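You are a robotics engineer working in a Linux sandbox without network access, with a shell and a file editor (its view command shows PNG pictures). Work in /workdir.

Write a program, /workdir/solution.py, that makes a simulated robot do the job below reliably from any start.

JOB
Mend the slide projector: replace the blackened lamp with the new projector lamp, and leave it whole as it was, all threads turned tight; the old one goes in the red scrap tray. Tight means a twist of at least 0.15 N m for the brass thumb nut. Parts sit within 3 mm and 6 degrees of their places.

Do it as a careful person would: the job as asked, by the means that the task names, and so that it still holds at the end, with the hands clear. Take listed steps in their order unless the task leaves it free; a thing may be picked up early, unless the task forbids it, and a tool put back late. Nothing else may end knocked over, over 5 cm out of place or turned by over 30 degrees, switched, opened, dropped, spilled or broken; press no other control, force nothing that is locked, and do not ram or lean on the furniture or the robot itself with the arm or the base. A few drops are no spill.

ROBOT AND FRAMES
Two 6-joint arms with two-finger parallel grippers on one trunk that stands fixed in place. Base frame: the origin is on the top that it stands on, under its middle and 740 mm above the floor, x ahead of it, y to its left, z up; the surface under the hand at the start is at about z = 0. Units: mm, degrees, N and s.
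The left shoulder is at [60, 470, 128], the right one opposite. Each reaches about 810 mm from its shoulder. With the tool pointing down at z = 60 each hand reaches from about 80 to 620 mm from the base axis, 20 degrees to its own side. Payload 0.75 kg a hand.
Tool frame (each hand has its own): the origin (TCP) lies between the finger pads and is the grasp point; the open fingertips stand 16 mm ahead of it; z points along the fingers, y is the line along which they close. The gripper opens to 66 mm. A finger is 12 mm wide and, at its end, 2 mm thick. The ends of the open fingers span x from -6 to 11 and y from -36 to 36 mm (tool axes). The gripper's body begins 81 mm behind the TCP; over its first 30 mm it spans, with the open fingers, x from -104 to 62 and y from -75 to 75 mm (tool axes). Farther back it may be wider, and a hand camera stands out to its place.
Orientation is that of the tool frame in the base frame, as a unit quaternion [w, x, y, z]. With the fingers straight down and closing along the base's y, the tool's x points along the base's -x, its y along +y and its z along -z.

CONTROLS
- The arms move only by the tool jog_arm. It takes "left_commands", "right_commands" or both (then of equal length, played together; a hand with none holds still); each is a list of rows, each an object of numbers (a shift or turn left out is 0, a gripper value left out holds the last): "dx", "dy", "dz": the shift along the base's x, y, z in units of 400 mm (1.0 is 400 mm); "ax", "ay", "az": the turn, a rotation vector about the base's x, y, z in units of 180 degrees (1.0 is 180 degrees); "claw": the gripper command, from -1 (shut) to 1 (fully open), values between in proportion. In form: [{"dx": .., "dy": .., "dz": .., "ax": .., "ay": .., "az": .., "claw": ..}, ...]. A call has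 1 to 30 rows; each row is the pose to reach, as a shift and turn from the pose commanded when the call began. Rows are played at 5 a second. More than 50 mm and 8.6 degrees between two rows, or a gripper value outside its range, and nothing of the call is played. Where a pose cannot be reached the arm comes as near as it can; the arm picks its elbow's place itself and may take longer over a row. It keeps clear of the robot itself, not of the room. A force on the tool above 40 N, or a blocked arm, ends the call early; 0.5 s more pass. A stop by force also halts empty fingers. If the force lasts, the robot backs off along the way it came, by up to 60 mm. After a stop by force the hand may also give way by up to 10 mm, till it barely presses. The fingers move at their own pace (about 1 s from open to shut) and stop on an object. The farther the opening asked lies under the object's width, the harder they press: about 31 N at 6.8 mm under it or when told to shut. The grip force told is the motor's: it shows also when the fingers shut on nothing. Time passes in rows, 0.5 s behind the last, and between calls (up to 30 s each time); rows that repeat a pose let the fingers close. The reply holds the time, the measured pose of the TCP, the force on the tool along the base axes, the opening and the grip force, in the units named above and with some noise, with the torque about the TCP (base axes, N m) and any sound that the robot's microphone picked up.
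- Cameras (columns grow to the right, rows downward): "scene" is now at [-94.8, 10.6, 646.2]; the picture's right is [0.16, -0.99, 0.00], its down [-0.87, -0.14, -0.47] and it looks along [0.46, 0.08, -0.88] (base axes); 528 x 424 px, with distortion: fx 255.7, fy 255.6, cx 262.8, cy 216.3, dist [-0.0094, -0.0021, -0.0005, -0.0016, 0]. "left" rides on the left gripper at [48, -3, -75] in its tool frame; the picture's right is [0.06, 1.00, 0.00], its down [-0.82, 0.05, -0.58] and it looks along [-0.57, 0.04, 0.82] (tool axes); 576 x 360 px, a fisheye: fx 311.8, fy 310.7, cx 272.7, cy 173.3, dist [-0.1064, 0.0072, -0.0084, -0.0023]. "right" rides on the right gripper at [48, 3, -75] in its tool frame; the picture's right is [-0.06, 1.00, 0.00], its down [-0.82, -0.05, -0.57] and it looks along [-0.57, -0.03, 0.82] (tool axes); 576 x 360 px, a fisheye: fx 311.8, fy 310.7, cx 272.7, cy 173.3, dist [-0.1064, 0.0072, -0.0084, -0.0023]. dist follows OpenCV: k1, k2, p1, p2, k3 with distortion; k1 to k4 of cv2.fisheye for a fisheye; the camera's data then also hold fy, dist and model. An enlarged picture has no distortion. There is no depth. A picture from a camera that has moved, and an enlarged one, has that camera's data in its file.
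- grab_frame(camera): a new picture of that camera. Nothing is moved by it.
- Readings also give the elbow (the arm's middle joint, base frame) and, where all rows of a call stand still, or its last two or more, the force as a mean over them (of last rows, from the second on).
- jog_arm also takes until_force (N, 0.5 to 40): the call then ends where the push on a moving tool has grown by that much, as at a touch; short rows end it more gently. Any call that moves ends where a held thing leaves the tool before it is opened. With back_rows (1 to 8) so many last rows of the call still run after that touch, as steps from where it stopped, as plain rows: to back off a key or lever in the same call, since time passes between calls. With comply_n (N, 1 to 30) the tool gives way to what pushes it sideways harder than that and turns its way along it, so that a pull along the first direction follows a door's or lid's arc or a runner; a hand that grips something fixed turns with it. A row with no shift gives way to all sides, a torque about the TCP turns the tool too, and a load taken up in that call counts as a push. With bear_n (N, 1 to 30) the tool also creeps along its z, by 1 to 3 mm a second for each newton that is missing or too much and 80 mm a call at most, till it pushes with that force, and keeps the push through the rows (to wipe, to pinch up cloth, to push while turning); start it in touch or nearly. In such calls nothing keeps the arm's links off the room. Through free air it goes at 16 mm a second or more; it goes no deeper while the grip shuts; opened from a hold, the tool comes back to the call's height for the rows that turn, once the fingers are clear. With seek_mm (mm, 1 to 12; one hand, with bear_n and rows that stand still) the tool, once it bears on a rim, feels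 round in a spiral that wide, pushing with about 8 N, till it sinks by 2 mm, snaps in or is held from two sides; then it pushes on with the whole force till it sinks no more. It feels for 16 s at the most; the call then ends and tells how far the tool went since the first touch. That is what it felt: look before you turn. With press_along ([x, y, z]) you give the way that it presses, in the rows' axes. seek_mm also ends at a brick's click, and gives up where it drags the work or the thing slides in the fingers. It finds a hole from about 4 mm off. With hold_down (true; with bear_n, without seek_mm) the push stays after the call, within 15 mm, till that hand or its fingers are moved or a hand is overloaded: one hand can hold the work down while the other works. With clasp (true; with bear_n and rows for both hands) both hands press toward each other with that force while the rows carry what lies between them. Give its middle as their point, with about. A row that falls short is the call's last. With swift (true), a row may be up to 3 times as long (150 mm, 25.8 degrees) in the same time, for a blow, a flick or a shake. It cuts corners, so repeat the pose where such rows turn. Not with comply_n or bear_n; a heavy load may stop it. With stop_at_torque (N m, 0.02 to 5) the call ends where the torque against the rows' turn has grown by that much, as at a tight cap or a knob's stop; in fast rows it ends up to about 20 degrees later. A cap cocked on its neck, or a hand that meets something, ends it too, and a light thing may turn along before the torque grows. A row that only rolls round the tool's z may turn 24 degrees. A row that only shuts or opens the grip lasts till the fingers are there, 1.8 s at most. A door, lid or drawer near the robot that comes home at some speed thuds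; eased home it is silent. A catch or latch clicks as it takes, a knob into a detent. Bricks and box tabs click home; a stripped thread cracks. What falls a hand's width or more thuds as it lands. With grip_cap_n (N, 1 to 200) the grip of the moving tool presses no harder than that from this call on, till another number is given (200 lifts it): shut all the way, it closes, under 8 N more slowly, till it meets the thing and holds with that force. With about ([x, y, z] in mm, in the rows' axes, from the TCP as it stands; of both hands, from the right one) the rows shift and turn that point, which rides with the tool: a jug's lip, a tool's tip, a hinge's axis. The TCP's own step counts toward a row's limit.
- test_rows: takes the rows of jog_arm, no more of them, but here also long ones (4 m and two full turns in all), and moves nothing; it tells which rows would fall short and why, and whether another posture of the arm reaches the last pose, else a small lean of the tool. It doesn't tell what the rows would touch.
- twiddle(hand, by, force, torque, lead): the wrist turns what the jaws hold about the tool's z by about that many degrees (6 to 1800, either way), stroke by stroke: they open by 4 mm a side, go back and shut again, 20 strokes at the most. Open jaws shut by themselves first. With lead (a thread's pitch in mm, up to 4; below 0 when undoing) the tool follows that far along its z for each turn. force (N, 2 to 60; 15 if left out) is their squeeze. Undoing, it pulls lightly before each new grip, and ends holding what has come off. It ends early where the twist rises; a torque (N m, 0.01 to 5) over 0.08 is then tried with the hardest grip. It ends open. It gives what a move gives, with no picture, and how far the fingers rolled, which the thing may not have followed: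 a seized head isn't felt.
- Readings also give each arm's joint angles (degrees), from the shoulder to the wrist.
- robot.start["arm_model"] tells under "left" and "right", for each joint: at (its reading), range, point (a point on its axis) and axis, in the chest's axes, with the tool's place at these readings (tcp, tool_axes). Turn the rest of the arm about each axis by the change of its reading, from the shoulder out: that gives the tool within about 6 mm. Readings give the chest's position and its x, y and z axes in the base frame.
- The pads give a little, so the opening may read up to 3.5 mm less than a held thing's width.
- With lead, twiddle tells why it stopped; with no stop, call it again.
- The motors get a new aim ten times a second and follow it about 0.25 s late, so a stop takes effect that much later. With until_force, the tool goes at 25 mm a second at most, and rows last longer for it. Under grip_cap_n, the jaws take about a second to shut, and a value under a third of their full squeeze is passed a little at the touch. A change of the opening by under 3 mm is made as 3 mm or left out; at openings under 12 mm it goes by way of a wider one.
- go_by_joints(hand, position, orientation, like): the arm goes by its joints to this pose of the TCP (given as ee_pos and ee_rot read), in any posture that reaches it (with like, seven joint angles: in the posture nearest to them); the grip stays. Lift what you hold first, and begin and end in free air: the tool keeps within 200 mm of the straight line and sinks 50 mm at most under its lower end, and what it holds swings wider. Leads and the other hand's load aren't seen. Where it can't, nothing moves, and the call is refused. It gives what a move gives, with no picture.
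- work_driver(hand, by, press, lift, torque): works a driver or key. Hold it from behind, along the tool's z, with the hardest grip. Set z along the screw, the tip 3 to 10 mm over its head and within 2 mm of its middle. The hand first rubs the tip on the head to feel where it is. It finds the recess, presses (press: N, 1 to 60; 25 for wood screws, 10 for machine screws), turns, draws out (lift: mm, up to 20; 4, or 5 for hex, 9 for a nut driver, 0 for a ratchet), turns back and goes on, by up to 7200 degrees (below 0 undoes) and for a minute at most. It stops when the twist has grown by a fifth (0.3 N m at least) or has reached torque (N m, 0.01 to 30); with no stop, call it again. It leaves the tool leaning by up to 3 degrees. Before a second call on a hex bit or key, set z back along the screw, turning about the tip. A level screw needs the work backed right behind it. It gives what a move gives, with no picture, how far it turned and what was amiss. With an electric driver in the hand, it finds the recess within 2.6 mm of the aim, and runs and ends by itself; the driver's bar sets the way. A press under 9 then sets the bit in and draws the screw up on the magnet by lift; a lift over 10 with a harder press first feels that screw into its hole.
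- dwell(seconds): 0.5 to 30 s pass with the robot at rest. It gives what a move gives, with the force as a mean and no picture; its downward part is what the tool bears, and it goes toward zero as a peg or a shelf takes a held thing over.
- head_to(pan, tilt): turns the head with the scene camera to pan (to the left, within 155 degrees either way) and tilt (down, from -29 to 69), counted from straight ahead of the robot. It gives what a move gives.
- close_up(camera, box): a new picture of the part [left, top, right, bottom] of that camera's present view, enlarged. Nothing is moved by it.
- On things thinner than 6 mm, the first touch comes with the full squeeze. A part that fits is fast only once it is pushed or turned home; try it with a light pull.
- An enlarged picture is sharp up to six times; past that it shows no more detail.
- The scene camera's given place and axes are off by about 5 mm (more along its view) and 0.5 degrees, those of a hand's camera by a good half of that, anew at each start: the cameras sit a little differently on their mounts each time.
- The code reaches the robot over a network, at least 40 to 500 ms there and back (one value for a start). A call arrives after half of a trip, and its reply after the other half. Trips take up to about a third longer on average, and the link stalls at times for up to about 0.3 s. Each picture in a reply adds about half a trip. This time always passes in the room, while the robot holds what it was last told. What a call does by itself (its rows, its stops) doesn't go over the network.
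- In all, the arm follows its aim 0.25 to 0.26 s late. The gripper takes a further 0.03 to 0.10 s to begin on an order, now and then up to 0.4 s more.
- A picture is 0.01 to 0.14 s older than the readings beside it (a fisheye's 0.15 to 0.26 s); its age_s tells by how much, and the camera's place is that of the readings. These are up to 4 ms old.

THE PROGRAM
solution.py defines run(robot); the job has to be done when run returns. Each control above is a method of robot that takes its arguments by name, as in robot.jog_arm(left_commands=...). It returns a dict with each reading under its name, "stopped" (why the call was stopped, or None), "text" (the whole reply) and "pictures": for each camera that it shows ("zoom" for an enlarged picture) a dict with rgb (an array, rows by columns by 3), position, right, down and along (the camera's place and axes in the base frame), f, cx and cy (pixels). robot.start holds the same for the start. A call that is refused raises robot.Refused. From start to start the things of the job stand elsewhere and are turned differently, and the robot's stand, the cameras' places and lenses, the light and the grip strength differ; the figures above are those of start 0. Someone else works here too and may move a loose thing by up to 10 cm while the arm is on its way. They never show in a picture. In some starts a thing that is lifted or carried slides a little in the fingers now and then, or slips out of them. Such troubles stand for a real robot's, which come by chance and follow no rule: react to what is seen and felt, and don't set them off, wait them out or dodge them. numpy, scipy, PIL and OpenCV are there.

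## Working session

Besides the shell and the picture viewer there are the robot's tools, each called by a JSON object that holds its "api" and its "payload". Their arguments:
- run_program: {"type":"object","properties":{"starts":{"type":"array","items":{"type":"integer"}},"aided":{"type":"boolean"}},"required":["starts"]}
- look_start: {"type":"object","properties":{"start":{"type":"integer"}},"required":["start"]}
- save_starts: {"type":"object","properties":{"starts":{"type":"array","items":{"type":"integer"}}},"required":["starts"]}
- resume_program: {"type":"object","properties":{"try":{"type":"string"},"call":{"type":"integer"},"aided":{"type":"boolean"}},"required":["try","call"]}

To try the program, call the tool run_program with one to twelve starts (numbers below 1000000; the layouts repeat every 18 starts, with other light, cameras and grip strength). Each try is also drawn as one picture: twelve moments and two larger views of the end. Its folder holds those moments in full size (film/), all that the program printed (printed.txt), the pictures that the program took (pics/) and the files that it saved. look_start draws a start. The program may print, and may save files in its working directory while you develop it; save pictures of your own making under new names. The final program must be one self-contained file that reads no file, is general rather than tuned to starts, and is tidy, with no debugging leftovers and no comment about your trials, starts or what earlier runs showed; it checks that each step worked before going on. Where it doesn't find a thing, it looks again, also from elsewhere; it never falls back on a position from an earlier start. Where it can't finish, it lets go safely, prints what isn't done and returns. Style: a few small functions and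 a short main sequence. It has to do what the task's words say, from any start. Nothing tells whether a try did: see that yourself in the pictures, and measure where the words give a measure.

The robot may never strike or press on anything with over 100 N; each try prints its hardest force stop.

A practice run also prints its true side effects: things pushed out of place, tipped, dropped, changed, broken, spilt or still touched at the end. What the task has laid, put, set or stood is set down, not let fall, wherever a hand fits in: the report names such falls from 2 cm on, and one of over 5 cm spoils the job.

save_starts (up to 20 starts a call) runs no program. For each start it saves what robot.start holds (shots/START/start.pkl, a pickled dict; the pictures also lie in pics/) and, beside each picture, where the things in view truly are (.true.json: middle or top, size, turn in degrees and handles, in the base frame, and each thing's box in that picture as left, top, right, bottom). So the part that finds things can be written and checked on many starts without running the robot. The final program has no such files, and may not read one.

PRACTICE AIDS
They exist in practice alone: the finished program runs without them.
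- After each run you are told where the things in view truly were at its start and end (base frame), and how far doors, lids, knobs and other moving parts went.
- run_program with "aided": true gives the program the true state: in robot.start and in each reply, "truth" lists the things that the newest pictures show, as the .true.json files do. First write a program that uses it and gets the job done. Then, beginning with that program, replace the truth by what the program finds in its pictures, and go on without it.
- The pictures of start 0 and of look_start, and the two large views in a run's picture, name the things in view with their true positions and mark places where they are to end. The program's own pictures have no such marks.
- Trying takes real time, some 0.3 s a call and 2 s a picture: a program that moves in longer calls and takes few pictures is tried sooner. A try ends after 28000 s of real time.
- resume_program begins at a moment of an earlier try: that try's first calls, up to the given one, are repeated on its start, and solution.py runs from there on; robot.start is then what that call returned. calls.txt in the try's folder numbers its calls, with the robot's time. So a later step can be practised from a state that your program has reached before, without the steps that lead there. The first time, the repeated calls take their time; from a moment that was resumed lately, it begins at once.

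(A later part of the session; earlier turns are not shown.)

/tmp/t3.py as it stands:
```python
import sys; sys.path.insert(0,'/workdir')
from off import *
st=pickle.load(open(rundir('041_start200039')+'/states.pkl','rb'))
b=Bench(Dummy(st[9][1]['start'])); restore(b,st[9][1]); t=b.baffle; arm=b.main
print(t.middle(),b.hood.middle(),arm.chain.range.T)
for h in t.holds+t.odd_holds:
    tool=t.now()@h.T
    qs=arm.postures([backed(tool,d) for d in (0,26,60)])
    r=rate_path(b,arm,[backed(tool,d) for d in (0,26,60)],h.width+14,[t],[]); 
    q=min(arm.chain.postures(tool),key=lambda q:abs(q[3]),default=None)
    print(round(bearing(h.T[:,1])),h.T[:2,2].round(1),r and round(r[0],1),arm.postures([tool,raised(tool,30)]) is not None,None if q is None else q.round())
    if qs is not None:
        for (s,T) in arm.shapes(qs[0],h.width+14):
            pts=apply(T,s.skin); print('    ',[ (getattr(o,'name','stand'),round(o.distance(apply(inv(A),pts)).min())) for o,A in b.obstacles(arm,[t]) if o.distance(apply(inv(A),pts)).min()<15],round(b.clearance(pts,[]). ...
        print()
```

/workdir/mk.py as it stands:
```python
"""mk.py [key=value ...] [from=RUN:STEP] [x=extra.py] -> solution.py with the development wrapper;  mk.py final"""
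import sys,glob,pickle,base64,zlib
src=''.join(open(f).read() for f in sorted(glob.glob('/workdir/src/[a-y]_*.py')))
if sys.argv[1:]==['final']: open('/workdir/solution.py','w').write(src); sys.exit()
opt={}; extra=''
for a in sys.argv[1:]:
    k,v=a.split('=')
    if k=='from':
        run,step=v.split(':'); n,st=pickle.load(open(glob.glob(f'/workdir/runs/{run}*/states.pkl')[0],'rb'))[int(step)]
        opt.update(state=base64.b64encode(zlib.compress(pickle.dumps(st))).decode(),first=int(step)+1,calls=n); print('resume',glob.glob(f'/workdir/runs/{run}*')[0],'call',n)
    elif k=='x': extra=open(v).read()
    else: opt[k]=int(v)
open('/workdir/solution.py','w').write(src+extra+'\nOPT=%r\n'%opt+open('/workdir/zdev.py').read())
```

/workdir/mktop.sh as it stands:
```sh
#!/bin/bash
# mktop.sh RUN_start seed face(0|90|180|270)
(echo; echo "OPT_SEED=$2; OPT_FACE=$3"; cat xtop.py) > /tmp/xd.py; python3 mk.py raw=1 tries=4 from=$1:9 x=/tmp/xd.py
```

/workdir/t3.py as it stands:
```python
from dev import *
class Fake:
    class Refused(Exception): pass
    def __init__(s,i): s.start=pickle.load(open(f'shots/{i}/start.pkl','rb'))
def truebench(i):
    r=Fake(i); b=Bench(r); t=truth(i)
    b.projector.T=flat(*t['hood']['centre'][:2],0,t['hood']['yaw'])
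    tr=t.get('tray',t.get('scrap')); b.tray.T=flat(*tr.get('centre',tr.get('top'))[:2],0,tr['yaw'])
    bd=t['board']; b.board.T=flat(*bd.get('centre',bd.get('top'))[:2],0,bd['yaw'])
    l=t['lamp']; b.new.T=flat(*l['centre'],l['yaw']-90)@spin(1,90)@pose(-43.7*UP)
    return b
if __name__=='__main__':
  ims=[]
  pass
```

```bash
cd /workdir && cat src/b_fit.py
```

```text
# ---------------------------------------------------------------- shapes, and fitting them to pictures

class Solid:
    """A convex piece. Its sharp edges always show, its blunt ones only as an outline."""

    def __init__(self, pts, tint=None, sharp=40., hides=True, shows=True):
        self.pts = np.asarray(pts, float)
        self.tint, self.hides, self.shows = tint, hides, shows
        hull = ConvexHull(self.pts)
        self.planes = np.unique(hull.equations.round(5) + (0, 0, 0, 0.1), axis=0)
        face, corner = np.nonzero(hull.neighbors > np.arange(len(hull.neighbors))[:, None])
        sides = np.stack([hull.equations[face, :3], hull.equations[hull.neighbors[face, corner], :3]], 1)
        ends = np.stack([hull.simplices[face, (corner + 1) % 3], hull.simplices[face, (corner + 2) % 3]], 1)
        bend = (sides[:, 0] * sides[:, 1]).sum(1)
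        real = bend < 0.99999
        self.ends, self.sides = ends[real], sides[real]
        self.sharp = bend[real] < np.cos(np.radians(sharp))
        self.centre = (self.pts.max(0) + self.pts.min(0)) / 2
        self.radius = np.linalg.norm(self.pts - self.centre, axis=1).max()

    def edges(self, eye):
        facing = np.einsum('nsk,nk->ns', self.sides, eye - self.pts[self.ends[:, 0]]) > 0
        return self.ends[(facing[:, 0] != facing[:, 1]) | (self.sharp & facing[:, 0])]

    def span(self, eye, rays):
        """Where the rays enter and leave the piece, in units of their length."""
        slope = rays @ self.planes[:, :3].T
        with np.errstate(divide='ignore', invalid='ignore'):
            t = -(self.planes[:, :3] @ eye + self.planes[:, 3]) / np.where(slope == 0, 1e-12, slope)
        return np.where(slope < 0, t, -1e9).max(1), np.where(slope >= 0, t, 1e9).min(1)


class Mark:
    """A closed line on a surface that faces along `normal`: a hole's rim or a slot."""
    hides, shows, tint = False, True, None

    def __init__(self, pts, normal):
        self.pts, self.normal = np.asarray(pts, float), np.asarray(normal, float)
        i = np.arange(len(self.pts))
        self.ends = np.stack([i, (i + 1) % len(self.pts)], 1)

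    def edges(self, eye):
        return self.ends[unit(eye - self.pts[self.ends[:, 0]]) @ self.normal > 0.08]


def box(x, y, z, round_=0., **kw):
    corners = np.array([(a, b, c) for a in x for b in y for c in z], float)
    if not round_:
        return Solid(corners, **kw)
    out = np.sign(corners - corners.mean(0))
    ball = unit([(i, j, 3 - i - j) for i in range(4) for j in range(4 - i)])
    return Solid(((corners - round_ * out)[:, None] + round_ * out[:, None] * ball).reshape(-1, 3), **kw)


def ring(r, h, at=(0, 0), axis='z', n=32):
    a = np.arange(n) * 2 * np.pi / n
    u, v, w = at[0] + r * np.cos(a), at[1] + r * np.sin(a), np.full(n, float(h))
    return np.column_stack({'z': (u, v, w), 'x': (w, u, v), 'y': (u, w, v)}[axis])


def lathe(profile, at=(0, 0), axis='z', n=32, **kw):
    """A round piece from its (radius, height) pairs."""
    return Solid(np.vstack([ring(r, h, at, axis, n) for r, h in profile]), **kw)


def hidden(things, q):
    """Which of the points q lie behind a piece of things = [(pieces, pose)], all in the camera's frame."""
    out = np.zeros(len(q), bool)
    far = np.linalg.norm(q, axis=1)
    for pieces, T in things:
        eye, rays = inv(T)[:3, 3], (q / far[:, None]) @ T[:3, :3]
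        for s in pieces:
            if s.hides:
                to = s.centre - eye
                near = np.nonzero(~out & (to @ to - (rays @ to) ** 2 < s.radius ** 2))[0]
                if len(near):
                    enter, leave = s.span(eye, rays[near])
                    out[near[np.minimum(leave, far[near]) - np.maximum(enter, 0) > 0.8]] = True
    return out


def outline(view, things, used, step):
    """Points about `step` pixels apart on the visible edges of the used things.

    Rows: thing, piece, first corner, second corner, way between them, point (3), way ahead (3)."""
    rows = []
    for k in used:
        pieces, T = things[k]
        eye = inv(T)[:3, 3]
        for j, s in enumerate(pieces):
            ends = s.edges(eye) if s.shows else ()
            if not len(ends):
                continue
            a, b = s.pts[ends[:, 0]], s.pts[ends[:, 1]]
            qa, qb = apply(T, a), apply(T, b)
            size = np.linalg.norm(view.pixels(qa) - view.pixels(qb), axis=1)
            size = np.where((qa[:, 2] > 8) & (qb[:, 2] > 8), np.minimum(size, 2000), 0)
            total = np.cumsum(size)
            at = np.arange(step / 2, total[-1], step)
            e = np.searchsorted(total, at)
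            t = (1 - (total[e] - at) / size[e])[:, None]
            rows.append(np.column_stack([np.full(len(e), k), np.full(len(e), j), ends[e], t,
                                         a[e] + t * (b[e] - a[e]), unit(b[e] - a[e])]))
    rows = np.vstack(rows) if rows else np.zeros((0, 11))
    q = placed(rows, [T for _, T in things])
    keep = view.inside(view.pixels(q), 3) & (q[:, 2] > 0.42 * np.linalg.norm(q, axis=1))
    rows, q = rows[keep], q[keep]
    return rows[~hidden(things, q)]


def placed(rows, poses, ahead=0.):
    """The points of an outline, for these poses of the things."""
    T = np.asarray(poses)[rows[:, 0].astype(int)]
    return np.einsum('nij,nj->ni', T[:, :3, :3], rows[:, 5:8] + ahead * rows[:, 8:11]) + T[:, :3, 3]


def across(view, rows, poses, reach):
    """Pixels and normals of outline points, and the strength of edges up to `reach` pixels to both sides."""
    uv = view.pixels(placed(rows, poses))
    along = unit(view.pixels(placed(rows, poses, 0.2)) - uv)
    normal = along[:, ::-1] * (1, -1)
    s = np.arange(-reach - 2, reach + 3)
    total = 0
    for side in (-2, -1, 0, 1, 2):
        at = (uv + side * along)[:, None] + s[None, :, None] * normal[:, None]
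        total = total + cv2.remap(view.tones, at.astype(np.float32), None, cv2.INTER_LINEAR,
                                  borderMode=cv2.BORDER_REPLICATE) / 5
    return uv, normal, np.linalg.norm(total[:, 2:] - total[:, :-2], axis=2) / 2


EDGE = 0.022        # strength from which a change of tone counts as an edge


def match(view, rows, poses, spread):
    """For each outline point the likeliest edge: its pixel, the normal and a weight."""
    reach = int(2.5 * spread + 2)
    uv, normal, g = across(view, rows, poses, reach)
    mid = g[:, 1:-1]
    s = np.arange(-reach, reach + 1)
    clear = mid ** 2 / (mid ** 2 + (2 * EDGE) ** 2)
    peak = (mid >= g[:, :-2]) & (mid > g[:, 2:]) & (mid > EDGE / 2)
    score = np.where(peak, clear, 0) * np.exp(-0.5 * (s / spread) ** 2)
    best, i = score.argmax(1), np.arange(len(uv))
    lo, top, hi = g[i, best], g[i, best + 1], g[i, best + 2]
    off = s[best] + np.clip(0.5 * (hi - lo) / np.maximum(2 * top - lo - hi, 1e-9), -0.5, 0.5)
    return uv + off[:, None] * normal, normal, np.where(score[i, best] > 0, clear[i, best], 0)


class Fit:
    """Moves the things in a view till their edges lie on the picture's edges.

    scene(x) gives the things as [(pieces, pose in the camera's frame)]; x starts as given and is drawn toward 0 with
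    the given spread; `used` tells which things count, the others only hide; steps: each round's reach in pixels."""

    def __init__(self, view, scene, spread, used, x, steps):
        prior = np.diag(np.asarray(spread, float) ** -2.)
        self.view, self.scene, self.x, info = view, scene, np.array(x, float), 0
        for px in steps:
            self.rows = outline(view, scene(self.x), used, 10 if px > 3 else 5)
            if len(self.rows) < 6:
                self.off = self.weight = self.thing = np.zeros(0)
                break
            self.found, self.normal, self.weight = match(view, self.rows, [T for _, T in scene(self.x)], px)
            self.thing, start, off = self.rows[:, 0], self.x, self.misses(self.x)
            J = np.column_stack([(self.misses(start + d) - off) / 0.01 for d in 0.01 * np.eye(len(start))])
            for _ in range(4):
                self.off = off + J @ (self.x - start)
                w = self.weight / (1 + (self.off / (0.5 * px)) ** 2) / (4 * max(px / 1.5, 1))
                info = J.T @ (J * w[:, None])
                self.x = self.x - np.linalg.solve(info + prior, J.T @ (w * self.off) + prior @ self.x)
        self.cov = np.linalg.inv(info + prior)

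    def misses(self, x):
        uv = self.view.pixels(placed(self.rows, [T for _, T in self.scene(x)]))
        return ((uv - self.found) * self.normal).sum(1)

    def share(self, thing=None, px=1.2):
        """The part of the outline (of that thing) that lies on an edge; a short outline counts less."""
        of = self.thing == thing if thing is not None else self.thing >= 0
        return float(np.sum((np.abs(self.off[of]) < px) & (self.weight[of] > 0.15)) / max(of.sum(), 30))


def shifts(view, things, used, reach, most=4):
    """The turns of the camera (about its own x and y) that best slide the outline onto edges."""
    rows = outline(view, things, used, 8)
    if len(rows) < 6:
        return [np.zeros(3)]
    uv, normal, _ = across(view, rows, [T for _, T in things], 1)
    gx, gy = (cv2.Sobel(view.tones, cv2.CV_32F, i, 1 - i) / 8 for i in (1, 0))
    way = np.round(np.arctan2(normal[:, 1], normal[:, 0]) / np.pi * 8).astype(int) % 8
    score = np.zeros((2 * reach + 1,) * 2, np.float32)
    for k in set(way):
        c, s = np.cos(k * np.pi / 8), np.sin(k * np.pi / 8)
        g = np.maximum(((c * gx + s * gy) ** 2 - 3 * (c * gy - s * gx) ** 2).sum(2), 0).astype(np.float32)
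        g = np.pad(cv2.GaussianBlur(cv2.dilate(g / (g + 4 * EDGE ** 2), np.ones((3, 3))), (0, 0), 2.5), reach)
        for u, v in uv[way == k].round().astype(int):
            score += g[v:v + 2 * reach + 1, u:u + 2 * reach + 1]
    v, u = np.nonzero(score >= cv2.dilate(score, np.ones((11, 11))))
    best = np.argsort(-score[v, u])[:most]
    a, b = view.rays(uv.mean(0) + np.column_stack([u[best], v[best]]) - reach), view.rays(uv.mean(0))
    return list(np.degrees(np.cross(a, b)))


def first_guesses(spread, slid):
    """Where fits start: as things are thought to be; then, if slid(x, most) is given, slid onto edges and scattered."""
    yield np.zeros(len(spread))
    if slid:
        yield from slid(np.zeros(len(spread)), 2)
        for x in np.random.default_rng(0).normal(size=(10, len(spread))):
            yield from slid(x * spread * (np.arange(len(x)) < 12), 1)


# ---------------------------------------------------------------- colours, and finding things by them
# Tints are log(red / green) and log(blue / green), counted from the table's in the same camera.

TINTS = {'teal': (-0.15, 0.08), 'brass': (0.27, -0.7), 'red': (0.75, 0.), 'blue': (-0.24, 0.55),
         'wood': (0.25, -0.15), 'copper': (0.5, -0.4), 'steel': (0.06, 0.17), 'dark': None}


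def table_hue(view):
    """The commonest colour of what lies in front of the robot or, if that is not in view, of the whole picture."""
    spots = np.mgrid[0:450:8, -400:400:8, 0:1].reshape(3, -1).T
    q = apply(inv(view.T), spots)
    uv = view.pixels(q).round().astype(int)
    uv = uv[view.inside(uv) & (q[:, 2] > 50)]
    seen = view.hues[uv[:, 1], uv[:, 0]] if len(uv) > 100 else view.hues[::4, ::4].reshape(-1, 3)
    seen = seen[seen[:, 2] > np.percentile(seen[:, 2], 80) - 0.6]
    hue = np.median(seen, 0)
    for reach in (0.12, 0.08, 0.05, 0.05):
        off = np.linalg.norm(seen[:, :2] - hue[:2], axis=1)
        hue = np.median(seen[off <= max(reach, off.min())], 0)
    return hue


def tinted(view, table, tint):
    """For each pixel, from 0 to 1, how well it shows this tint."""
    off = view.hues - table.astype(np.float32)
    light = np.clip(2.5 * off[..., 2] + 2.6, 0, 1)
    if tint == 'dark':
        return 1 - np.clip(2.5 * off[..., 2] + 1.7, 0, 1)
    if tint == 'table':
        return light * np.exp(-0.5 * ((off[..., :2] ** 2).sum(2) / 0.04 ** 2 + (np.maximum(off[..., 2], 0) / 0.2) ** 2))
    want = np.float32(TINTS[tint])
    much = np.clip(off[..., :2] @ want / (want @ want), 0.7, 1.7)
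    near = np.exp(-0.5 * ((off[..., :2] - much[..., None] * want) ** 2).sum(2) / (0.02 + 0.2 * norm(want)) ** 2)
    return near * light if tint == 'steel' else near


def paint(view, scene, value=lambda piece: 1):
    """A picture of scene = [(pieces, pose in the camera's frame)], each piece with its value."""
    out = np.zeros((view.h, view.w), np.uint8)
    pieces = [(s, apply(T, s.pts)) for some, T in scene for s in some if isinstance(s, Solid)]
    for s, q in sorted(pieces, key=lambda p: -np.linalg.norm(p[1], axis=1).mean()):
        if q[:, 2].max() > 20:
            uv = np.clip(view.pixels(q), -4000, 4000).round().astype(np.int32)
            cv2.fillConvexPoly(out, cv2.convexHull(uv), value(s))
    return out


def on_level(view, uv, z):
    """Where the ray through a pixel is at this height."""
    ray = view.T[:3, :3] @ view.rays(np.asarray(uv, float))
    return view.T[:3, 3] + ray * (z - view.T[2, 3]) / min(ray[2], -0.05)


def guesses(view, thing, parts, others, likely):
    """Poses of a thing on the table (with its parts, [(pieces, pose on it)]) that suit the colours, best first.

    others: what else is known to be in the picture; likely(point) tells where the thing may be."""
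    values, table, eye = {tint: i + 1 for i, tint in enumerate(TINTS)}, table_hue(view), inv(view.T)
    covered = cv2.dilate(paint(view, others), np.ones((3, 3))) > 0
    maps = {values[tint]: np.where(covered, 0, 2 * tinted(view, table, tint) ** 0.5 - 1).astype(np.float32)
            for tint in {s.tint for some, _ in parts for s in some if s.tint}}
    _, _, stats, centres = cv2.connectedComponentsWithStats(np.uint8(maps[values[thing.tint]] > 0.3))
    blobs = [centres[i] for i in np.argsort(-stats[:, 4]) if i and stats[i, 4] > 5]
    rated = []
    for rest in thing.rests:
        height, period = apply(rest, thing.centre)[2], thing.period if rest[2, 2] ** 2 > 0.5 else 360
        seeds = [p for p in (on_level(view, uv, height) for uv in blobs[:60]) if likely(p)]
        for seed, yaw in product(seeds[:5], np.arange(0, max(period, 1), 12)):
            T = thing.resting(seed, yaw, rest)
            drawn = paint(view, [(some, eye @ T @ at) for some, at in parts], lambda s: values.get(s.tint, 99))
            cover, shift = slide(drawn, maps)
            rated.append((cover, pose(on_level(view, view.pixels(apply(eye, seed)) + shift, seed[2]) - seed) @ T))
    distinct = []
    for cover, T in sorted(rated, key=lambda g: -g[0]):
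        apart = all(norm(gap(T, other) * np.repeat((1, 0.8), 3)) > 30 for other in distinct)
        if len(distinct) < 4 and cover > 0.05 and apart and likely(apply(T, thing.centre)):
            distinct.append(T)
    return distinct


def slide(drawn, maps):
    """How well, from -1 to 1, a drawing's values can be laid on their maps, and the shift that does it."""
    x, y, w, h = cv2.boundingRect(drawn)
    if w * h < 9 or w * h > drawn.size * 0.9:
        return -1., np.zeros(2)
    r, total, weight = int(0.5 * max(w, h)) + 2, 0, 0
    for value, m in maps.items():
        mask = np.float32(drawn[y:y + h, x:x + w] == value)
        if mask.any():
            window = cv2.getRectSubPix(m, (w + 2 * r, h + 2 * r), (x + (w - 1) / 2, y + (h - 1) / 2))
            total = total + cv2.matchTemplate(window, mask, cv2.TM_CCORR) / mask.sum() ** 0.7
            weight += mask.sum() ** 0.3
    if not weight:
        return -1., np.zeros(2)
    _, best, _, at = cv2.minMaxLoc(total)
    return best / weight, np.array(at, float) - r
```

```bash
cd /workdir && ./mktop.sh 052_start500021 3 180
```

```text
resume /workdir/runs/052_start500021 call 471
```

{"api": "resume_program", "payload": {"try": "052_start500021", "call": 471, "aided": true}}

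```text
start 500021: the program ran to its end; ended at 843 s after 142 calls; force stops 0; side effects: none; picture: runs/055_start500021/film.png
truly, at the start (base frame, mm): slide projector middle [160.0, 110.0, 87.0], turned -81.0 degrees; lamp hood middle [150.0, 176.0, 107.0], turned -81.0 degrees; new projector lamp middle [177.0, -152.0, 16.0], turned -74.0 degrees; brass thumb nut middle [112.0, 170.0, 178.0], turned -81.0 degrees; brass thumb nut middle [187.0, 181.0, 178.0], turned -81.0 degrees; scrap top [226.0, 348.0, 4.0], turned -114.0 degrees; red scrap tray middle [226.0, 348.0, 15.0], turned -114.0 degrees; spare lamp parts board middle [233.0, -308.0, 11.0], turned -79.0 degrees; projector leaflet middle [550.0, 386.0, 133.0], turned -98.0 degrees
truly, at the end (base frame, mm): slide projector middle [160.0, 110.0, 87.0], turned -81.0 degrees; copper heat baffle middle [151.0, 177.0, 147.0], turned -81.0 degrees; lamp hood middle [150.0, 176.0, 107.0], turned -81.0 degrees; brass thumb nut middle [-5.0, 180.0, 16.0], turned -25.0 degrees; brass thumb nut middle [336.0, 142.0, 16.0], turned 9.0 degrees; blackened lamp middle [212.0, 344.0, 20.0], turned 141.0 degrees; scrap top [226.0, 348.0, 4.0], turned -114.0 degrees; red scrap tray middle [226.0, 348.0, 15.0], turned -114.0 degrees; spare lamp parts board middle [233.0, -308.0, 11.0], turned -79.0 degrees
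truly, parts that move: toaster browning dial turns from 0 (shut) to 250 (open) degrees: 100 at the start, 100 to 100 on the way, 100 at the end; typewriter Q key slides from 0 (shut) to 10 (open) mm: -0 at the start, -0 to -0 on the way, -0 at the end
Done.
```

```bash
cd /workdir && grep -E "TOPPLE|TRUTH|PRINT|MISFIT" runs/055_start500021/log.txt | cut -c1-230; (python3 mk.py raw=0 tries=7; timeout 560 python3 fake.py /tmp/f.png 0 3 5 8 11 14 2>&1 | tail -30)
```

```text
TOPPLE [400.   0.  89.] [[0.61, 0.41, -0.68], [-0.28, 0.91, 0.3], [0.74, 0.0, 0.67]]
TRUTH [([407.0, -7.0, 47.0], -23.0, 90)] [413.  -8.  45.] [[-0.0, 0.39, -0.92], [0.0, 0.92, 0.39], [1.0, -0.0, -0.0]]
MISFIT hood [0.2 0.2] [-0.12  0.39 -0.05  0.11  0.17  0.13] err [-5.4  1.4  0.4] tilt [0]
PRINT Done. 
0 left ok calls 321 swings 70 t 8 []
3 left ok calls 339 swings 78 t 12 ['pass the new lamp on:54/-4']
5 left ok calls 323 swings 70 t 5 []
8 right ok calls 328 swings 71 t 11 []
11 left ok calls 358 swings 80 t 9 []
14 left ok calls 352 swings 77 t 6 []
```

```bash
cd /workdir && python3 mk.py final && python3 unused.py; awk 'length>120' solution.py | wc -l; wc -l solution.py; python3 -m pyflakes solution.py 2>&1 | head; cp solution.py final_056.py; rm -rf src_056; cp -r src src_056
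```

```text
241 functions
0
2244 solution.py
python3.13: No module named pyflakes
```

{"api": "run_program", "payload": {"starts": [700000,700001,700002,700003,700004,700005,700006,700007,700008,700009,700010,700011]}}

```text
start 700000: the program ran to its end; ended at 1184 s after 779 calls; force stops 0; side effects: none; picture: runs/056_start700000/film.png
truly, at the start (base frame, mm): slide projector middle [199.0, -66.0, 87.0], turned -49.0 degrees; lamp hood middle [155.0, -16.0, 107.0], turned -49.0 degrees; new projector lamp middle [104.0, -280.0, 24.0], turned -77.0 degrees; brass thumb nut middle [127.0, -41.0, 178.0], turned -49.0 degrees; brass thumb nut middle [184.0, 9.0, 178.0], turned -49.0 degrees; scrap top [51.0, 254.0, 4.0], turned -85.0 degrees; projector leaflet middle [389.0, 338.0, 133.0], turned -93.0 degrees; spare lamp parts board middle [111.0, -311.0, 11.0], turned -114.0 degrees; typewriter 1 key middle [385.0, 822.0, 78.0], slid to -0.0 (shut 0.0, open 10.0)
truly, at the end (base frame, mm): slide projector middle [199.0, -66.0, 87.0], turned -49.0 degrees; lamp hood middle [156.0, -18.0, 106.0], turned -49.0 degrees; brass thumb nut middle [127.0, -41.0, 178.0], turned -7.0 degrees; brass thumb nut middle [184.0, 9.0, 178.0], turned -30.0 degrees; blackened lamp middle [25.0, 249.0, 20.0], turned -174.0 degrees; scrap top [51.0, 254.0, 4.0], turned -85.0 degrees; projector leaflet middle [389.0, 338.0, 133.0], turned -93.0 degrees; spare lamp parts board middle [111.0, -311.0, 11.0], turned -114.0 degrees
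truly, parts that move: typewriter 1 key slides from 0 (shut) to 10 (open) mm: -0 at the start, -0 to -0 on the way, -0 at the end
Done.

start 700001: the program ran to its end; ended at 1919 s after 1667 calls; force stops 0; side effects: none; picture: runs/056_start700001/film.png
truly, at the start (base frame, mm): slide projector middle [160.0, 110.0, 87.0], turned -81.0 degrees; lamp hood middle [150.0, 176.0, 107.0], turned -81.0 degrees; new projector lamp middle [177.0, -152.0, 16.0], turned -74.0 degrees; brass thumb nut middle [112.0, 170.0, 178.0], turned -81.0 degrees; brass thumb nut middle [187.0, 181.0, 178.0], turned -81.0 degrees; scrap top [226.0, 348.0, 4.0], turned -114.0 degrees; red scrap tray middle [226.0, 348.0, 15.0], turned -114.0 degrees; projector leaflet middle [550.0, 386.0, 133.0], turned -98.0 degrees; spare lamp parts board middle [233.0, -308.0, 11.0], turned -79.0 degrees
truly, at the end (base frame, mm): slide projector middle [160.0, 110.0, 87.0], turned -81.0 degrees; lamp chimney middle [149.0, 176.0, 84.0], turned -78.0 degrees; copper heat baffle middle [151.0, 175.0, 147.0], turned -81.0 degrees; lamp hood middle [335.0, 498.0, 73.0], turned 37.0 degrees; new projector lamp middle [150.0, 176.0, 79.0], turned -20.0 degrees; brass thumb nut middle [-6.0, 180.0, 16.0], turned -27.0 degrees; brass thumb nut middle [354.0, 181.0, 16.0], turned 16.0 degrees; blackened lamp middle [219.0, 351.0, 20.0], turned 142.0 degrees; scrap top [226.0, 348.0, 4.0], turned -114.0 degrees; red scrap tray middle [226.0, 348.0, 15.0], turned -114.0 degrees; spare lamp parts board middle [233.0, -308.0, 11.0], turned -79.0 degrees; projector leaflet middle [550.0, 386.0, 133.0], turned -98.0 degrees
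truly, parts that move: toaster browning dial turns from 0 (shut) to 250 (open) degrees: 100 at the start, 100 to 100 on the way, 100 at the end; toaster cancel button slides from 0 (shut) to 2 (open) mm: -0 at the start, -0 to -0 on the way, -0 at the end; toaster lever slides from 0 (shut) to 76 (open) mm: -0 at the start, -0 to -0 on the way, -0 at the end
Trouble: the hood is not where it should be
Trouble: the hood does not get into the hand
Trouble: the hood does not get into the hand
Trouble: the hood does not get into the hand
Trouble: the hood does not get into the hand
Trouble: the hood does not get into the hand
Trouble: the hood does not get into the hand
Not done: fit the hood, fit the thumb nut, fit the thumb nut, draw back

start 700002: the program ran to its end; ended at 971 s after 706 calls; force stops 0; side effects: none; picture: runs/056_start700002/film.png
truly, at the start (base frame, mm): slide projector middle [149.0, 99.0, 87.0], turned -87.0 degrees; lamp hood middle [146.0, 164.0, 107.0], turned -87.0 degrees; new projector lamp middle [234.0, -230.0, 24.0], turned -48.0 degrees; brass thumb nut middle [108.0, 163.0, 178.0], turned -87.0 degrees; brass thumb nut middle [184.0, 166.0, 178.0], turned -87.0 degrees; scrap top [260.0, 330.0, 4.0], turned -104.0 degrees; red scrap tray middle [260.0, 330.0, 15.0], turned -104.0 degrees; spare lamp parts board middle [268.0, -240.0, 11.0], turned -69.0 degrees; projector leaflet middle [563.0, 394.0, 133.0], turned -96.0 degrees
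truly, at the end (base frame, mm): slide projector middle [149.0, 99.0, 87.0], turned -87.0 degrees; lamp hood middle [145.0, 164.0, 106.0], turned -87.0 degrees; new projector lamp middle [146.0, 164.0, 79.0], turned -19.0 degrees; brass thumb nut middle [108.0, 163.0, 178.0], turned -94.0 degrees; brass thumb nut middle [184.0, 166.0, 178.0], turned -46.0 degrees; blackened lamp middle [257.0, 326.0, 20.0], turned 151.0 degrees; scrap top [260.0, 329.0, 4.0], turned -104.0 degrees; red scrap tray middle [260.0, 329.0, 15.0], turned -104.0 degrees; projector leaflet middle [563.0, 394.0, 133.0], turned -96.0 degrees; spare lamp parts board middle [268.0, -240.0, 11.0], turned -69.0 degrees
truly, parts that move: toaster browning dial turns from 0 (shut) to 250 (open) degrees: 100 at the start, 100 to 100 on the way, 100 at the end; toaster cancel button slides from 0 (shut) to 2 (open) mm: -0 at the start, -0 to -0 on the way, -0 at the end
Done.

start 700003: the program ran to its end; ended at 935 s after 657 calls; force stops 0; side effects: none; picture: runs/056_start700003/film.png
truly, at the start (base frame, mm): slide projector middle [185.0, 13.0, 87.0], turned -84.0 degrees; lamp hood middle [179.0, 79.0, 107.0], turned -84.0 degrees; new projector lamp middle [195.0, -228.0, 24.0], turned -127.0 degrees; brass thumb nut middle [141.0, 75.0, 178.0], turned -84.0 degrees; brass thumb nut middle [217.0, 82.0, 178.0], turned -84.0 degrees; scrap top [173.0, 290.0, 4.0], turned -111.0 degrees; red scrap tray middle [173.0, 290.0, 15.0], turned -111.0 degrees; spare lamp parts board middle [169.0, -263.0, 11.0], turned -74.0 degrees; projector leaflet middle [555.0, 399.0, 133.0], turned -96.0 degrees
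truly, at the end (base frame, mm): slide projector middle [185.0, 13.0, 87.0], turned -84.0 degrees; lamp hood middle [178.0, 79.0, 106.0], turned -84.0 degrees; new projector lamp middle [179.0, 79.0, 79.0], turned -1.0 degrees; brass thumb nut middle [141.0, 75.0, 178.0], turned -74.0 degrees; brass thumb nut middle [217.0, 82.0, 178.0], turned -42.0 degrees; blackened lamp middle [169.0, 301.0, 20.0], turned 131.0 degrees; scrap top [173.0, 290.0, 4.0], turned -111.0 degrees; projector leaflet middle [555.0, 399.0, 133.0], turned -96.0 degrees; red scrap tray middle [173.0, 290.0, 15.0], turned -111.0 degrees; spare lamp parts board middle [169.0, -263.0, 11.0], turned -74.0 degrees
truly, parts that move: toaster browning dial turns from 0 (shut) to 250 (open) degrees: 100 at the start, 100 to 100 on the way, 100 at the end
Done.

start 700004: the program ran to its end; ended at 968 s after 651 calls; force stops 0; side effects: none; picture: runs/056_start700004/film.png
truly, at the start (base frame, mm): slide projector middle [246.0, 37.0, 87.0], turned -114.0 degrees; lamp hood middle [273.0, 97.0, 107.0], turned -114.0 degrees; new projector lamp middle [270.0, -278.0, 24.0], turned 91.0 degrees; brass thumb nut middle [239.0, 113.0, 178.0], turned -114.0 degrees; brass thumb nut middle [308.0, 81.0, 178.0], turned -114.0 degrees; scrap top [223.0, 345.0, 4.0], turned -68.0 degrees; red scrap tray middle [223.0, 345.0, 15.0], turned -68.0 degrees; spare lamp parts board middle [233.0, -244.0, 11.0], turned -77.0 degrees; projector leaflet middle [543.0, 413.0, 133.0], turned -89.0 degrees
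truly, at the end (base frame, mm): slide projector middle [246.0, 37.0, 87.0], turned -114.0 degrees; lamp hood middle [273.0, 96.0, 106.0], turned -115.0 degrees; new projector lamp middle [273.0, 97.0, 79.0], turned -34.0 degrees; brass thumb nut middle [238.0, 113.0, 178.0], turned -77.0 degrees; brass thumb nut middle [308.0, 81.0, 178.0], turned -113.0 degrees; blackened lamp middle [214.0, 349.0, 20.0], turned -22.0 degrees; scrap top [223.0, 345.0, 4.0], turned -68.0 degrees; red scrap tray middle [223.0, 345.0, 15.0], turned -68.0 degrees; projector leaflet middle [543.0, 413.0, 133.0], turned -89.0 degrees; spare lamp parts board middle [233.0, -244.0, 11.0], turned -77.0 degrees
truly, parts that move: toaster browning dial turns from 0 (shut) to 250 (open) degrees: 100 at the start, 100 to 100 on the way, 100 at the end; toaster cancel button slides from 0 (shut) to 2 (open) mm: -0 at the start, -0 to -0 on the way, -0 at the end
Done.

start 700005: the program ran to its end; ended at 1152 s after 711 calls; force stops 0; side effects: none; picture: runs/056_start700005/film.png
truly, at the start (base frame, mm): slide projector middle [161.0, 0.0, 87.0], turned -79.0 degrees; lamp hood middle [149.0, 65.0, 107.0], turned -79.0 degrees; new projector lamp middle [92.0, -307.0, 24.0], turned -164.0 degrees; brass thumb nut middle [111.0, 58.0, 178.0], turned -79.0 degrees; brass thumb nut middle [186.0, 72.0, 178.0], turned -79.0 degrees; scrap top [70.0, 252.0, 4.0], turned -116.0 degrees; projector leaflet middle [407.0, 361.0, 133.0], turned -88.0 degrees; spare lamp parts board middle [117.0, -282.0, 11.0], turned -102.0 degrees; red scrap tray middle [70.0, 252.0, 15.0], turned -116.0 degrees
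truly, at the end (base frame, mm): slide projector middle [161.0, 0.0, 87.0], turned -79.0 degrees; lamp hood middle [149.0, 64.0, 106.0], turned -79.0 degrees; brass thumb nut middle [111.0, 58.0, 178.0], turned -39.0 degrees; brass thumb nut middle [186.0, 72.0, 178.0], turned -38.0 degrees; blackened lamp middle [59.0, 265.0, 20.0], turned -55.0 degrees; scrap top [70.0, 252.0, 4.0], turned -116.0 degrees; projector leaflet middle [407.0, 361.0, 133.0], turned -88.0 degrees; spare lamp parts board middle [118.0, -281.0, 11.0], turned -102.0 degrees
Done.

start 700006: the program ran to its end; ended at 1075 s after 784 calls; force stops 0; side effects: none; picture: runs/056_start700006/film.png
truly, at the start (base frame, mm): slide projector middle [184.0, 91.0, 87.0], turned 38.0 degrees; lamp hood middle [132.0, 50.0, 107.0], turned 38.0 degrees; new projector lamp middle [353.0, 182.0, 24.0], turned 56.0 degrees; brass thumb nut middle [156.0, 21.0, 178.0], turned 38.0 degrees; brass thumb nut middle [109.0, 80.0, 178.0], turned 38.0 degrees; scrap top [-4.0, -202.0, 4.0], turned 49.0 degrees; spare lamp parts board middle [352.0, 226.0, 11.0], turned 33.0 degrees
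truly, at the end (base frame, mm): slide projector middle [184.0, 92.0, 87.0], turned 38.0 degrees; lamp hood middle [131.0, 52.0, 106.0], turned 39.0 degrees; new projector lamp middle [132.0, 51.0, 79.0], turned 161.0 degrees; brass thumb nut middle [155.0, 21.0, 178.0], turned 39.0 degrees; brass thumb nut middle [108.0, 81.0, 178.0], turned 39.0 degrees; blackened lamp middle [3.0, -202.0, 20.0], turned 141.0 degrees; scrap top [-9.0, -196.0, 4.0], turned 49.0 degrees; spare lamp parts board middle [352.0, 226.0, 11.0], turned 33.0 degrees
truly, parts that move: toaster browning dial turns from 0 (shut) to 250 (open) degrees: 100 at the start, 100 to 100 on the way, 100 at the end; toaster cancel button slides from 0 (shut) to 2 (open) mm: -0 at the start, -0 to -0 on the way, -0 at the end
Trouble: the thumb nut is not where it should be
Trouble: the chimney is not where it should be
Trouble: the hood is not where it should be
Done.

start 700007: the program ran to its end; ended at 1165 s after 716 calls; force stops 0; side effects: none; picture: runs/056_start700007/film.png
truly, at the start (base frame, mm): slide projector middle [229.0, 52.0, 87.0], turned -129.0 degrees; lamp hood middle [270.0, 104.0, 107.0], turned -129.0 degrees; new projector lamp middle [174.0, -249.0, 22.0], turned -133.0 degrees; brass thumb nut middle [241.0, 127.0, 178.0], turned -129.0 degrees; brass thumb nut middle [300.0, 80.0, 178.0], turned -129.0 degrees; scrap top [154.0, 310.0, 4.0], turned -72.0 degrees; red scrap tray middle [154.0, 310.0, 15.0], turned -72.0 degrees; spare lamp parts board middle [226.0, -279.0, 11.0], turned -96.0 degrees; projector leaflet middle [497.0, 395.0, 133.0], turned -87.0 degrees
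truly, at the end (base frame, mm): slide projector middle [229.0, 52.0, 87.0], turned -129.0 degrees; lamp hood middle [270.0, 105.0, 106.0], turned -128.0 degrees; new projector lamp middle [270.0, 104.0, 79.0], turned -71.0 degrees; brass thumb nut middle [240.0, 128.0, 178.0], turned -86.0 degrees; brass thumb nut middle [300.0, 80.0, 178.0], turned -30.0 degrees; blackened lamp middle [164.0, 304.0, 20.0], turned 138.0 degrees; scrap top [154.0, 310.0, 4.0], turned -72.0 degrees; projector leaflet middle [497.0, 395.0, 133.0], turned -87.0 degrees; red scrap tray middle [154.0, 310.0, 15.0], turned -72.0 degrees; spare lamp parts board middle [226.0, -279.0, 11.0], turned -96.0 degrees
truly, parts that move: toaster browning dial turns from 0 (shut) to 250 (open) degrees: 100 at the start, 100 to 100 on the way, 100 at the end
Trouble: the thumb nut is not where it should be
Done.

start 700008: the program ran to its end; ended at 1008 s after 715 calls; force stops 0; side effects: none; picture: runs/056_start700008/film.png
truly, at the start (base frame, mm): slide projector middle [221.0, -26.0, 87.0], turned -120.0 degrees; lamp hood middle [254.0, 31.0, 107.0], turned -120.0 degrees; new projector lamp middle [275.0, -318.0, 24.0], turned 139.0 degrees; brass thumb nut middle [222.0, 50.0, 178.0], turned -120.0 degrees; brass thumb nut middle [287.0, 12.0, 178.0], turned -120.0 degrees; scrap top [203.0, 387.0, 4.0], turned -119.0 degrees; spare lamp parts board middle [243.0, -279.0, 11.0], turned -103.0 degrees; red scrap tray middle [203.0, 387.0, 15.0], turned -119.0 degrees
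truly, at the end (base frame, mm): slide projector middle [221.0, -26.0, 87.0], turned -120.0 degrees; lamp chimney middle [255.0, 32.0, 84.0], turned -118.0 degrees; copper heat baffle middle [254.0, 30.0, 147.0], turned -120.0 degrees; lamp hood middle [256.0, 31.0, 106.0], turned -121.0 degrees; new projector lamp middle [254.0, 31.0, 79.0], turned -62.0 degrees; brass thumb nut middle [222.0, 50.0, 178.0], turned -120.0 degrees; brass thumb nut middle [287.0, 12.0, 178.0], turned -77.0 degrees; blackened lamp middle [192.0, 392.0, 20.0], turned -11.0 degrees; scrap top [203.0, 387.0, 4.0], turned -119.0 degrees; red scrap tray middle [203.0, 387.0, 15.0], turned -119.0 degrees; projector leaflet middle [540.0, 409.0, 133.0], turned -90.0 degrees; spare lamp parts board middle [243.0, -279.0, 11.0], turned -103.0 degrees
truly, parts that move: toaster browning dial turns from 0 (shut) to 250 (open) degrees: 100 at the start, 100 to 100 on the way, 100 at the end
Done.

start 700009: the program ran to its end; ended at 988 s after 698 calls; force stops 0; side effects: none; picture: runs/056_start700009/film.png
truly, at the start (base frame, mm): slide projector middle [258.0, 19.0, 87.0], turned -130.0 degrees; lamp hood middle [300.0, 70.0, 107.0], turned -130.0 degrees; new projector lamp middle [165.0, -312.0, 24.0], turned 67.0 degrees; brass thumb nut middle [270.0, 94.0, 178.0], turned -130.0 degrees; brass thumb nut middle [329.0, 46.0, 178.0], turned -130.0 degrees; scrap top [105.0, 289.0, 4.0], turned -129.0 degrees; red scrap tray middle [105.0, 289.0, 15.0], turned -129.0 degrees; spare lamp parts board middle [145.0, -270.0, 11.0], turned -101.0 degrees; projector leaflet middle [469.0, 402.0, 133.0], turned -95.0 degrees
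truly, at the end (base frame, mm): slide projector middle [258.0, 19.0, 87.0], turned -129.0 degrees; lamp chimney middle [299.0, 70.0, 84.0], turned -131.0 degrees; copper heat baffle middle [299.0, 70.0, 147.0], turned -130.0 degrees; lamp hood middle [298.0, 70.0, 106.0], turned -129.0 degrees; new projector lamp middle [300.0, 70.0, 79.0], turned -73.0 degrees; brass thumb nut middle [270.0, 94.0, 178.0], turned -88.0 degrees; brass thumb nut middle [329.0, 46.0, 178.0], turned -127.0 degrees; blackened lamp middle [108.0, 276.0, 20.0], turned -55.0 degrees; scrap top [105.0, 289.0, 4.0], turned -129.0 degrees; projector leaflet middle [469.0, 402.0, 133.0], turned -95.0 degrees; spare lamp parts board middle [145.0, -270.0, 11.0], turned -102.0 degrees; red scrap tray middle [105.0, 289.0, 15.0], turned -129.0 degrees
Done.

start 700010: the program ran to its end; ended at 1166 s after 801 calls; force stops 0; side effects: none; picture: runs/056_start700010/film.png
truly, at the start (base frame, mm): slide projector middle [291.0, 11.0, 87.0], turned 102.0 degrees; lamp hood middle [304.0, -53.0, 107.0], turned 102.0 degrees; new projector lamp middle [316.0, 172.0, 16.0], turned -130.0 degrees; brass thumb nut middle [341.0, -46.0, 178.0], turned 102.0 degrees; brass thumb nut middle [267.0, -61.0, 178.0], turned 102.0 degrees; scrap top [41.0, -166.0, 4.0], turned 72.0 degrees; spare lamp parts board middle [442.0, 297.0, 11.0], turned 18.0 degrees; red scrap tray middle [41.0, -166.0, 15.0], turned 72.0 degrees
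truly, at the end (base frame, mm): slide projector middle [291.0, 11.0, 87.0], turned 101.0 degrees; lamp hood middle [305.0, -53.0, 106.0], turned 102.0 degrees; new projector lamp middle [304.0, -54.0, 79.0], turned -122.0 degrees; brass thumb nut middle [341.0, -46.0, 178.0], turned 104.0 degrees; brass thumb nut middle [267.0, -61.0, 178.0], turned -175.0 degrees; blackened lamp middle [58.0, -181.0, 20.0], turned 148.0 degrees; scrap top [41.0, -166.0, 4.0], turned 72.0 degrees; spare lamp parts board middle [442.0, 297.0, 11.0], turned 18.0 degrees
truly, parts that move: toaster browning dial turns from 0 (shut) to 250 (open) degrees: 100 at the start, 100 to 100 on the way, 100 at the end; toaster cancel button slides from 0 (shut) to 2 (open) mm: -0 at the start, -0 to -0 on the way, -0 at the end
Done.

start 700011: the program ran to its end; ended at 1349 s after 790 calls; force stops 0; side effects: none; picture: runs/056_start700011/film.png
truly, at the start (base frame, mm): slide projector middle [215.0, 179.0, 87.0], turned 9.0 degrees; lamp hood middle [150.0, 168.0, 107.0], turned 9.0 degrees; new projector lamp middle [489.0, 305.0, 24.0], turned -119.0 degrees; brass thumb nut middle [156.0, 130.0, 178.0], turned 9.0 degrees; brass thumb nut middle [144.0, 205.0, 178.0], turned 9.0 degrees; scrap top [25.0, -204.0, 4.0], turned 26.0 degrees; spare lamp parts board middle [483.0, 269.0, 11.0], turned 55.0 degrees
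truly, at the end (base frame, mm): slide projector middle [215.0, 179.0, 87.0], turned 9.0 degrees; lamp hood middle [149.0, 168.0, 106.0], turned 10.0 degrees; new projector lamp middle [150.0, 168.0, 79.0], turned 94.0 degrees; brass thumb nut middle [156.0, 130.0, 178.0], turned 48.0 degrees; brass thumb nut middle [144.0, 205.0, 178.0], turned 49.0 degrees; blackened lamp middle [30.0, -209.0, 20.0], turned 117.0 degrees; scrap top [25.0, -203.0, 4.0], turned 26.0 degrees; spare lamp parts board middle [483.0, 269.0, 11.0], turned 55.0 degrees
Trouble: the chimney is not where it should be
Done.
```

```bash
cd /workdir; cat cl.sh mont.py | head -50; wc -l runs/056_start700001/calls.txt; ls runs/056_start700001/pics | wc -l
```

```text
#!/bin/bash
awk -v a=$2 -v b=$3 '$1>=a && $1<=b {printf "%s %s %s;", $1,$2,substr($4,1,3)}' /workdir/runs/$1/calls.txt; echo
"""mont.py RUN first last out [width] : the pictures taken in calls first..last, labelled by call"""
import sys,glob,os
from PIL import Image, ImageDraw
run=sys.argv[1]; lo,hi=int(sys.argv[2]),int(sys.argv[3])
fs=sorted(glob.glob(f'runs/{run}/pics/*.png'),key=lambda f:int(os.path.basename(f).split('_')[0]))
fs=[f for f in fs if not os.path.basename(f).startswith('000')]
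cs=[l.split() for l in open(f'runs/{run}/calls.txt') if 'close_up' in l or 'grab_frame' in l]
sel=[(f,c) for f,c in zip(fs,cs) if lo<=int(c[0])<=hi]
W=int(sys.argv[5]) if len(sys.argv)>5 else 260; H=W; n=len(sel); c=1560//W; r=(n+c-1)//c
im=Image.new('RGB',(W*min(c,n),H*r))
for i,(f,k) in enumerate(sel):
    p=Image.open(f).convert('RGB'); p.thumbnail((W,H))
    ImageDraw.Draw(p).text((3,3),f'c{k[0]} {k[1]}s '+os.path.basename(f)[:-4],fill=(255,255,0))
    im.paste(p,(W*(i%c),H*(i//c)))
im.save(sys.argv[4])
print(n,len(fs),len(cs))
1667 runs/056_start700001/calls.txt
528
```

View /workdir/runs/056_start700001/film.png

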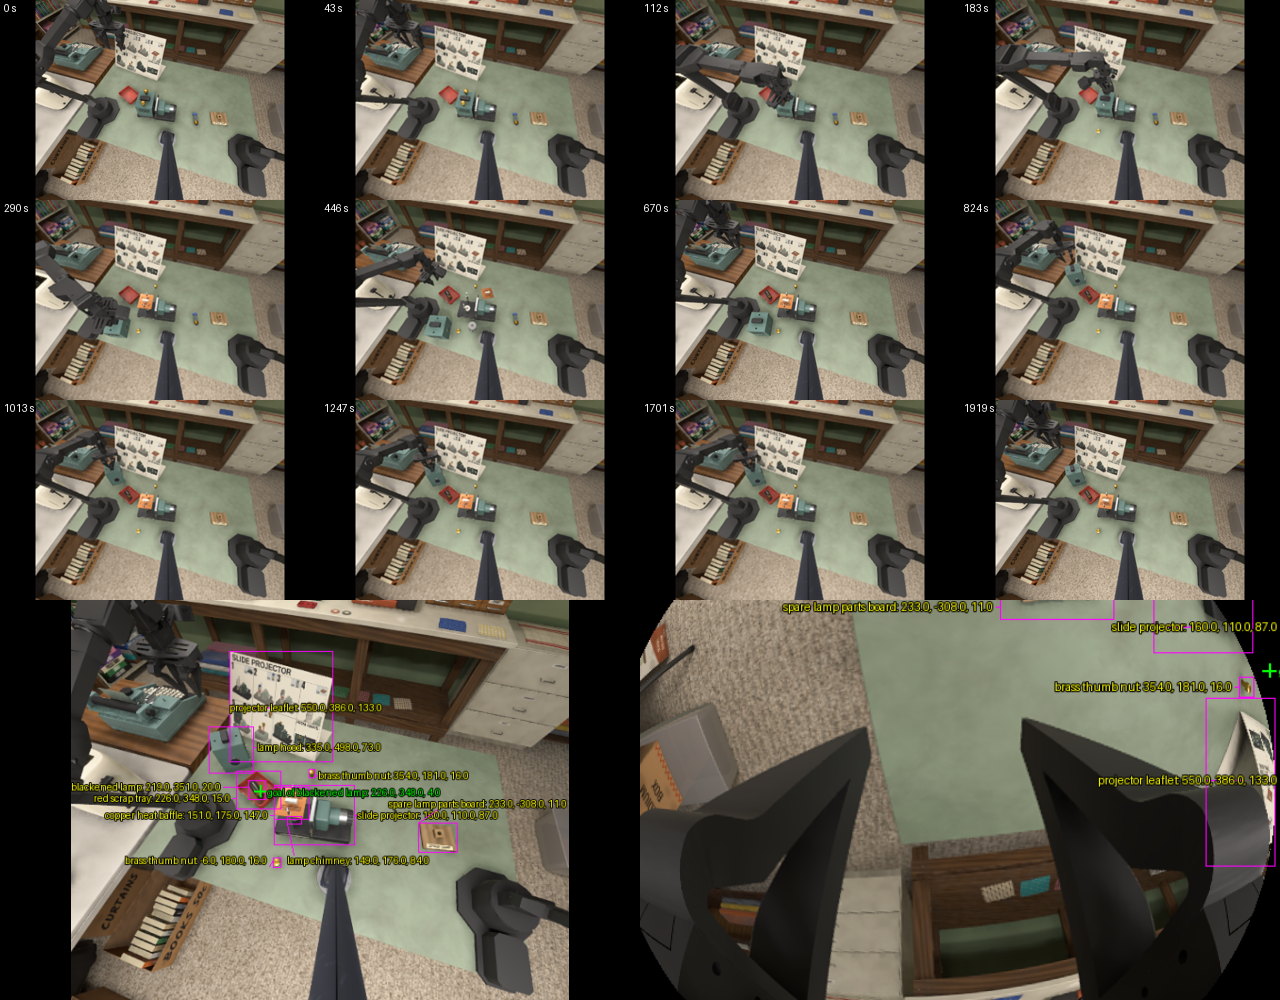

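```bash
cd /workdir && head -3 runs/056_start700001/calls.txt | cut -c1-300; awk '$2>640 && $2<830 {printf "%s %s %s;", $1,$2,substr($4,1,3)}' runs/056_start700001/calls.txt; echo; ls runs/056_start700001
```

```text
1 1.3 s go_by_joints
2 1.5 s grab_frame
3 1.9 s close_up
450 641.0 jog;451 641.2 clo;452 642.5 jog;453 644.2 go_;454 644.4 clo;455 645.5 jog;456 646.8 jog;457 647.0 clo;458 648.0 jog;459 649.0 jog;460 650.1 jog;461 651.0 jog;462 652.2 jog;463 653.1 jog;464 655.0 jog;465 656.3 jog;466 656.6 clo;467 658.6 jog;468 659.5 jog;469 660.5 jog;470 661.5 jog;471 662.3 jog;472 663.4 jog;473 664.3 jog;474 665.2 jog;475 666.5 jog;476 669.6 go_;477 669.7 gra;478 670.1 clo;479 671.7 jog;480 674.8 go_;481 675.0 clo;482 676.0 jog;483 677.3 jog;484 677.5 clo;485 678.5 jog;486 679.4 jog;487 680.3 jog;488 681.5 jog;489 682.7 jog;490 683.5 jog;491 684.5 jog;492 685.8 jog;493 686.6 jog;494 688.5 jog;495 689.5 jog;496 690.3 jog;497 691.6 jog;498 691.8 clo;499 694.5 jog;500 695.4 go_;501 697.3 jog;502 698.1 go_;503 701.6 jog;504 705.1 jog;505 706.1 go_;506 709.4 jog;507 710.3 go_;508 712.4 jog;509 713.3 go_;510 713.5 clo;511 715.2 jog;512 716.3 jog;513 717.6 jog;514 718.5 jog;515 719.5 jog;516 720.4 jog;517 721.3 jog;518 722.2 jog;519 723.1 jog;520 724.3 jog;521 725.8 jog;522 726.0 clo;523 727.1 jog;524 728.3 jog;525 728.4 clo;526 729.5 jog;527 730.8 jog;528 731.0 clo;529 732.0 jog;530 733.1 jog;531 734.0 jog;532 734.9 jog;533 735.8 jog;534 736.9 jog;535 737.8 jog;536 739.9 jog;537 741.2 jog;538 741.4 clo;539 742.4 jog;540 743.3 go_;541 743.5 clo;542 745.1 jog;543 746.0 jog;544 747.1 jog;545 748.2 jog;546 749.1 jog;547 750.0 jog;548 751.0 jog;549 752.1 jog;550 753.3 jog;551 754.2 jog;552 755.7 jog;553 757.4 jog;554 757.6 clo;555 758.7 jog;556 759.5 jog;557 759.8 clo;558 760.8 jog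;559 762.1 jog;560 762.3 clo;561 763.5 jog;562 764.4 jog;563 765.3 jog;564 766.6 jog;565 767.5 jog;566 769.8 jog;567 770.7 jog;568 772.2 jog;569 772.4 clo;570 773.5 jog;571 774.4 go_;572 774.6 clo;573 776.2 jog;574 777.0 jog;575 778.0 jog;576 779.0 jog;577 780.1 jog;578 781.0 jog;579 782.1 jog;580 783.6 jog;581 784.8 jog;582 785.7 jog;583 788.1 jog;584 789.8 jog;585 790.0 clo;586 791.0 jog;587 792.1 jog;588 792.3 clo;589 793.4 jog;590 794.7 jog;591 794.9 clo;592 795.9 jog;593 797.0 jog;594 798.1 jog;595 799.0 jog;596 800.5 jog;597 801.4 jog;598 803.8 jog;599 805.1 jog;600 805.2 clo;601 806.3 jog;602 807.2 go_;603 807.4 clo;604 809.0 jog;605 810.1 jog;606 811.2 jog;607 812.3 jog;608 813.4 jog;609 814.5 jog;610 816.0 jog;611 817.1 jog;612 818.0 jog;613 820.0 jog;614 821.7 jog;615 821.9 clo;616 822.9 jog;617 824.0 jog;618 824.1 clo;619 825.2 jog;620 826.7 jog;621 826.9 clo;622 827.9 jog;623 828.8 jog;624 829.7 jog;
calls.txt
film
film.png
pics
printed.txt
solution.py
```

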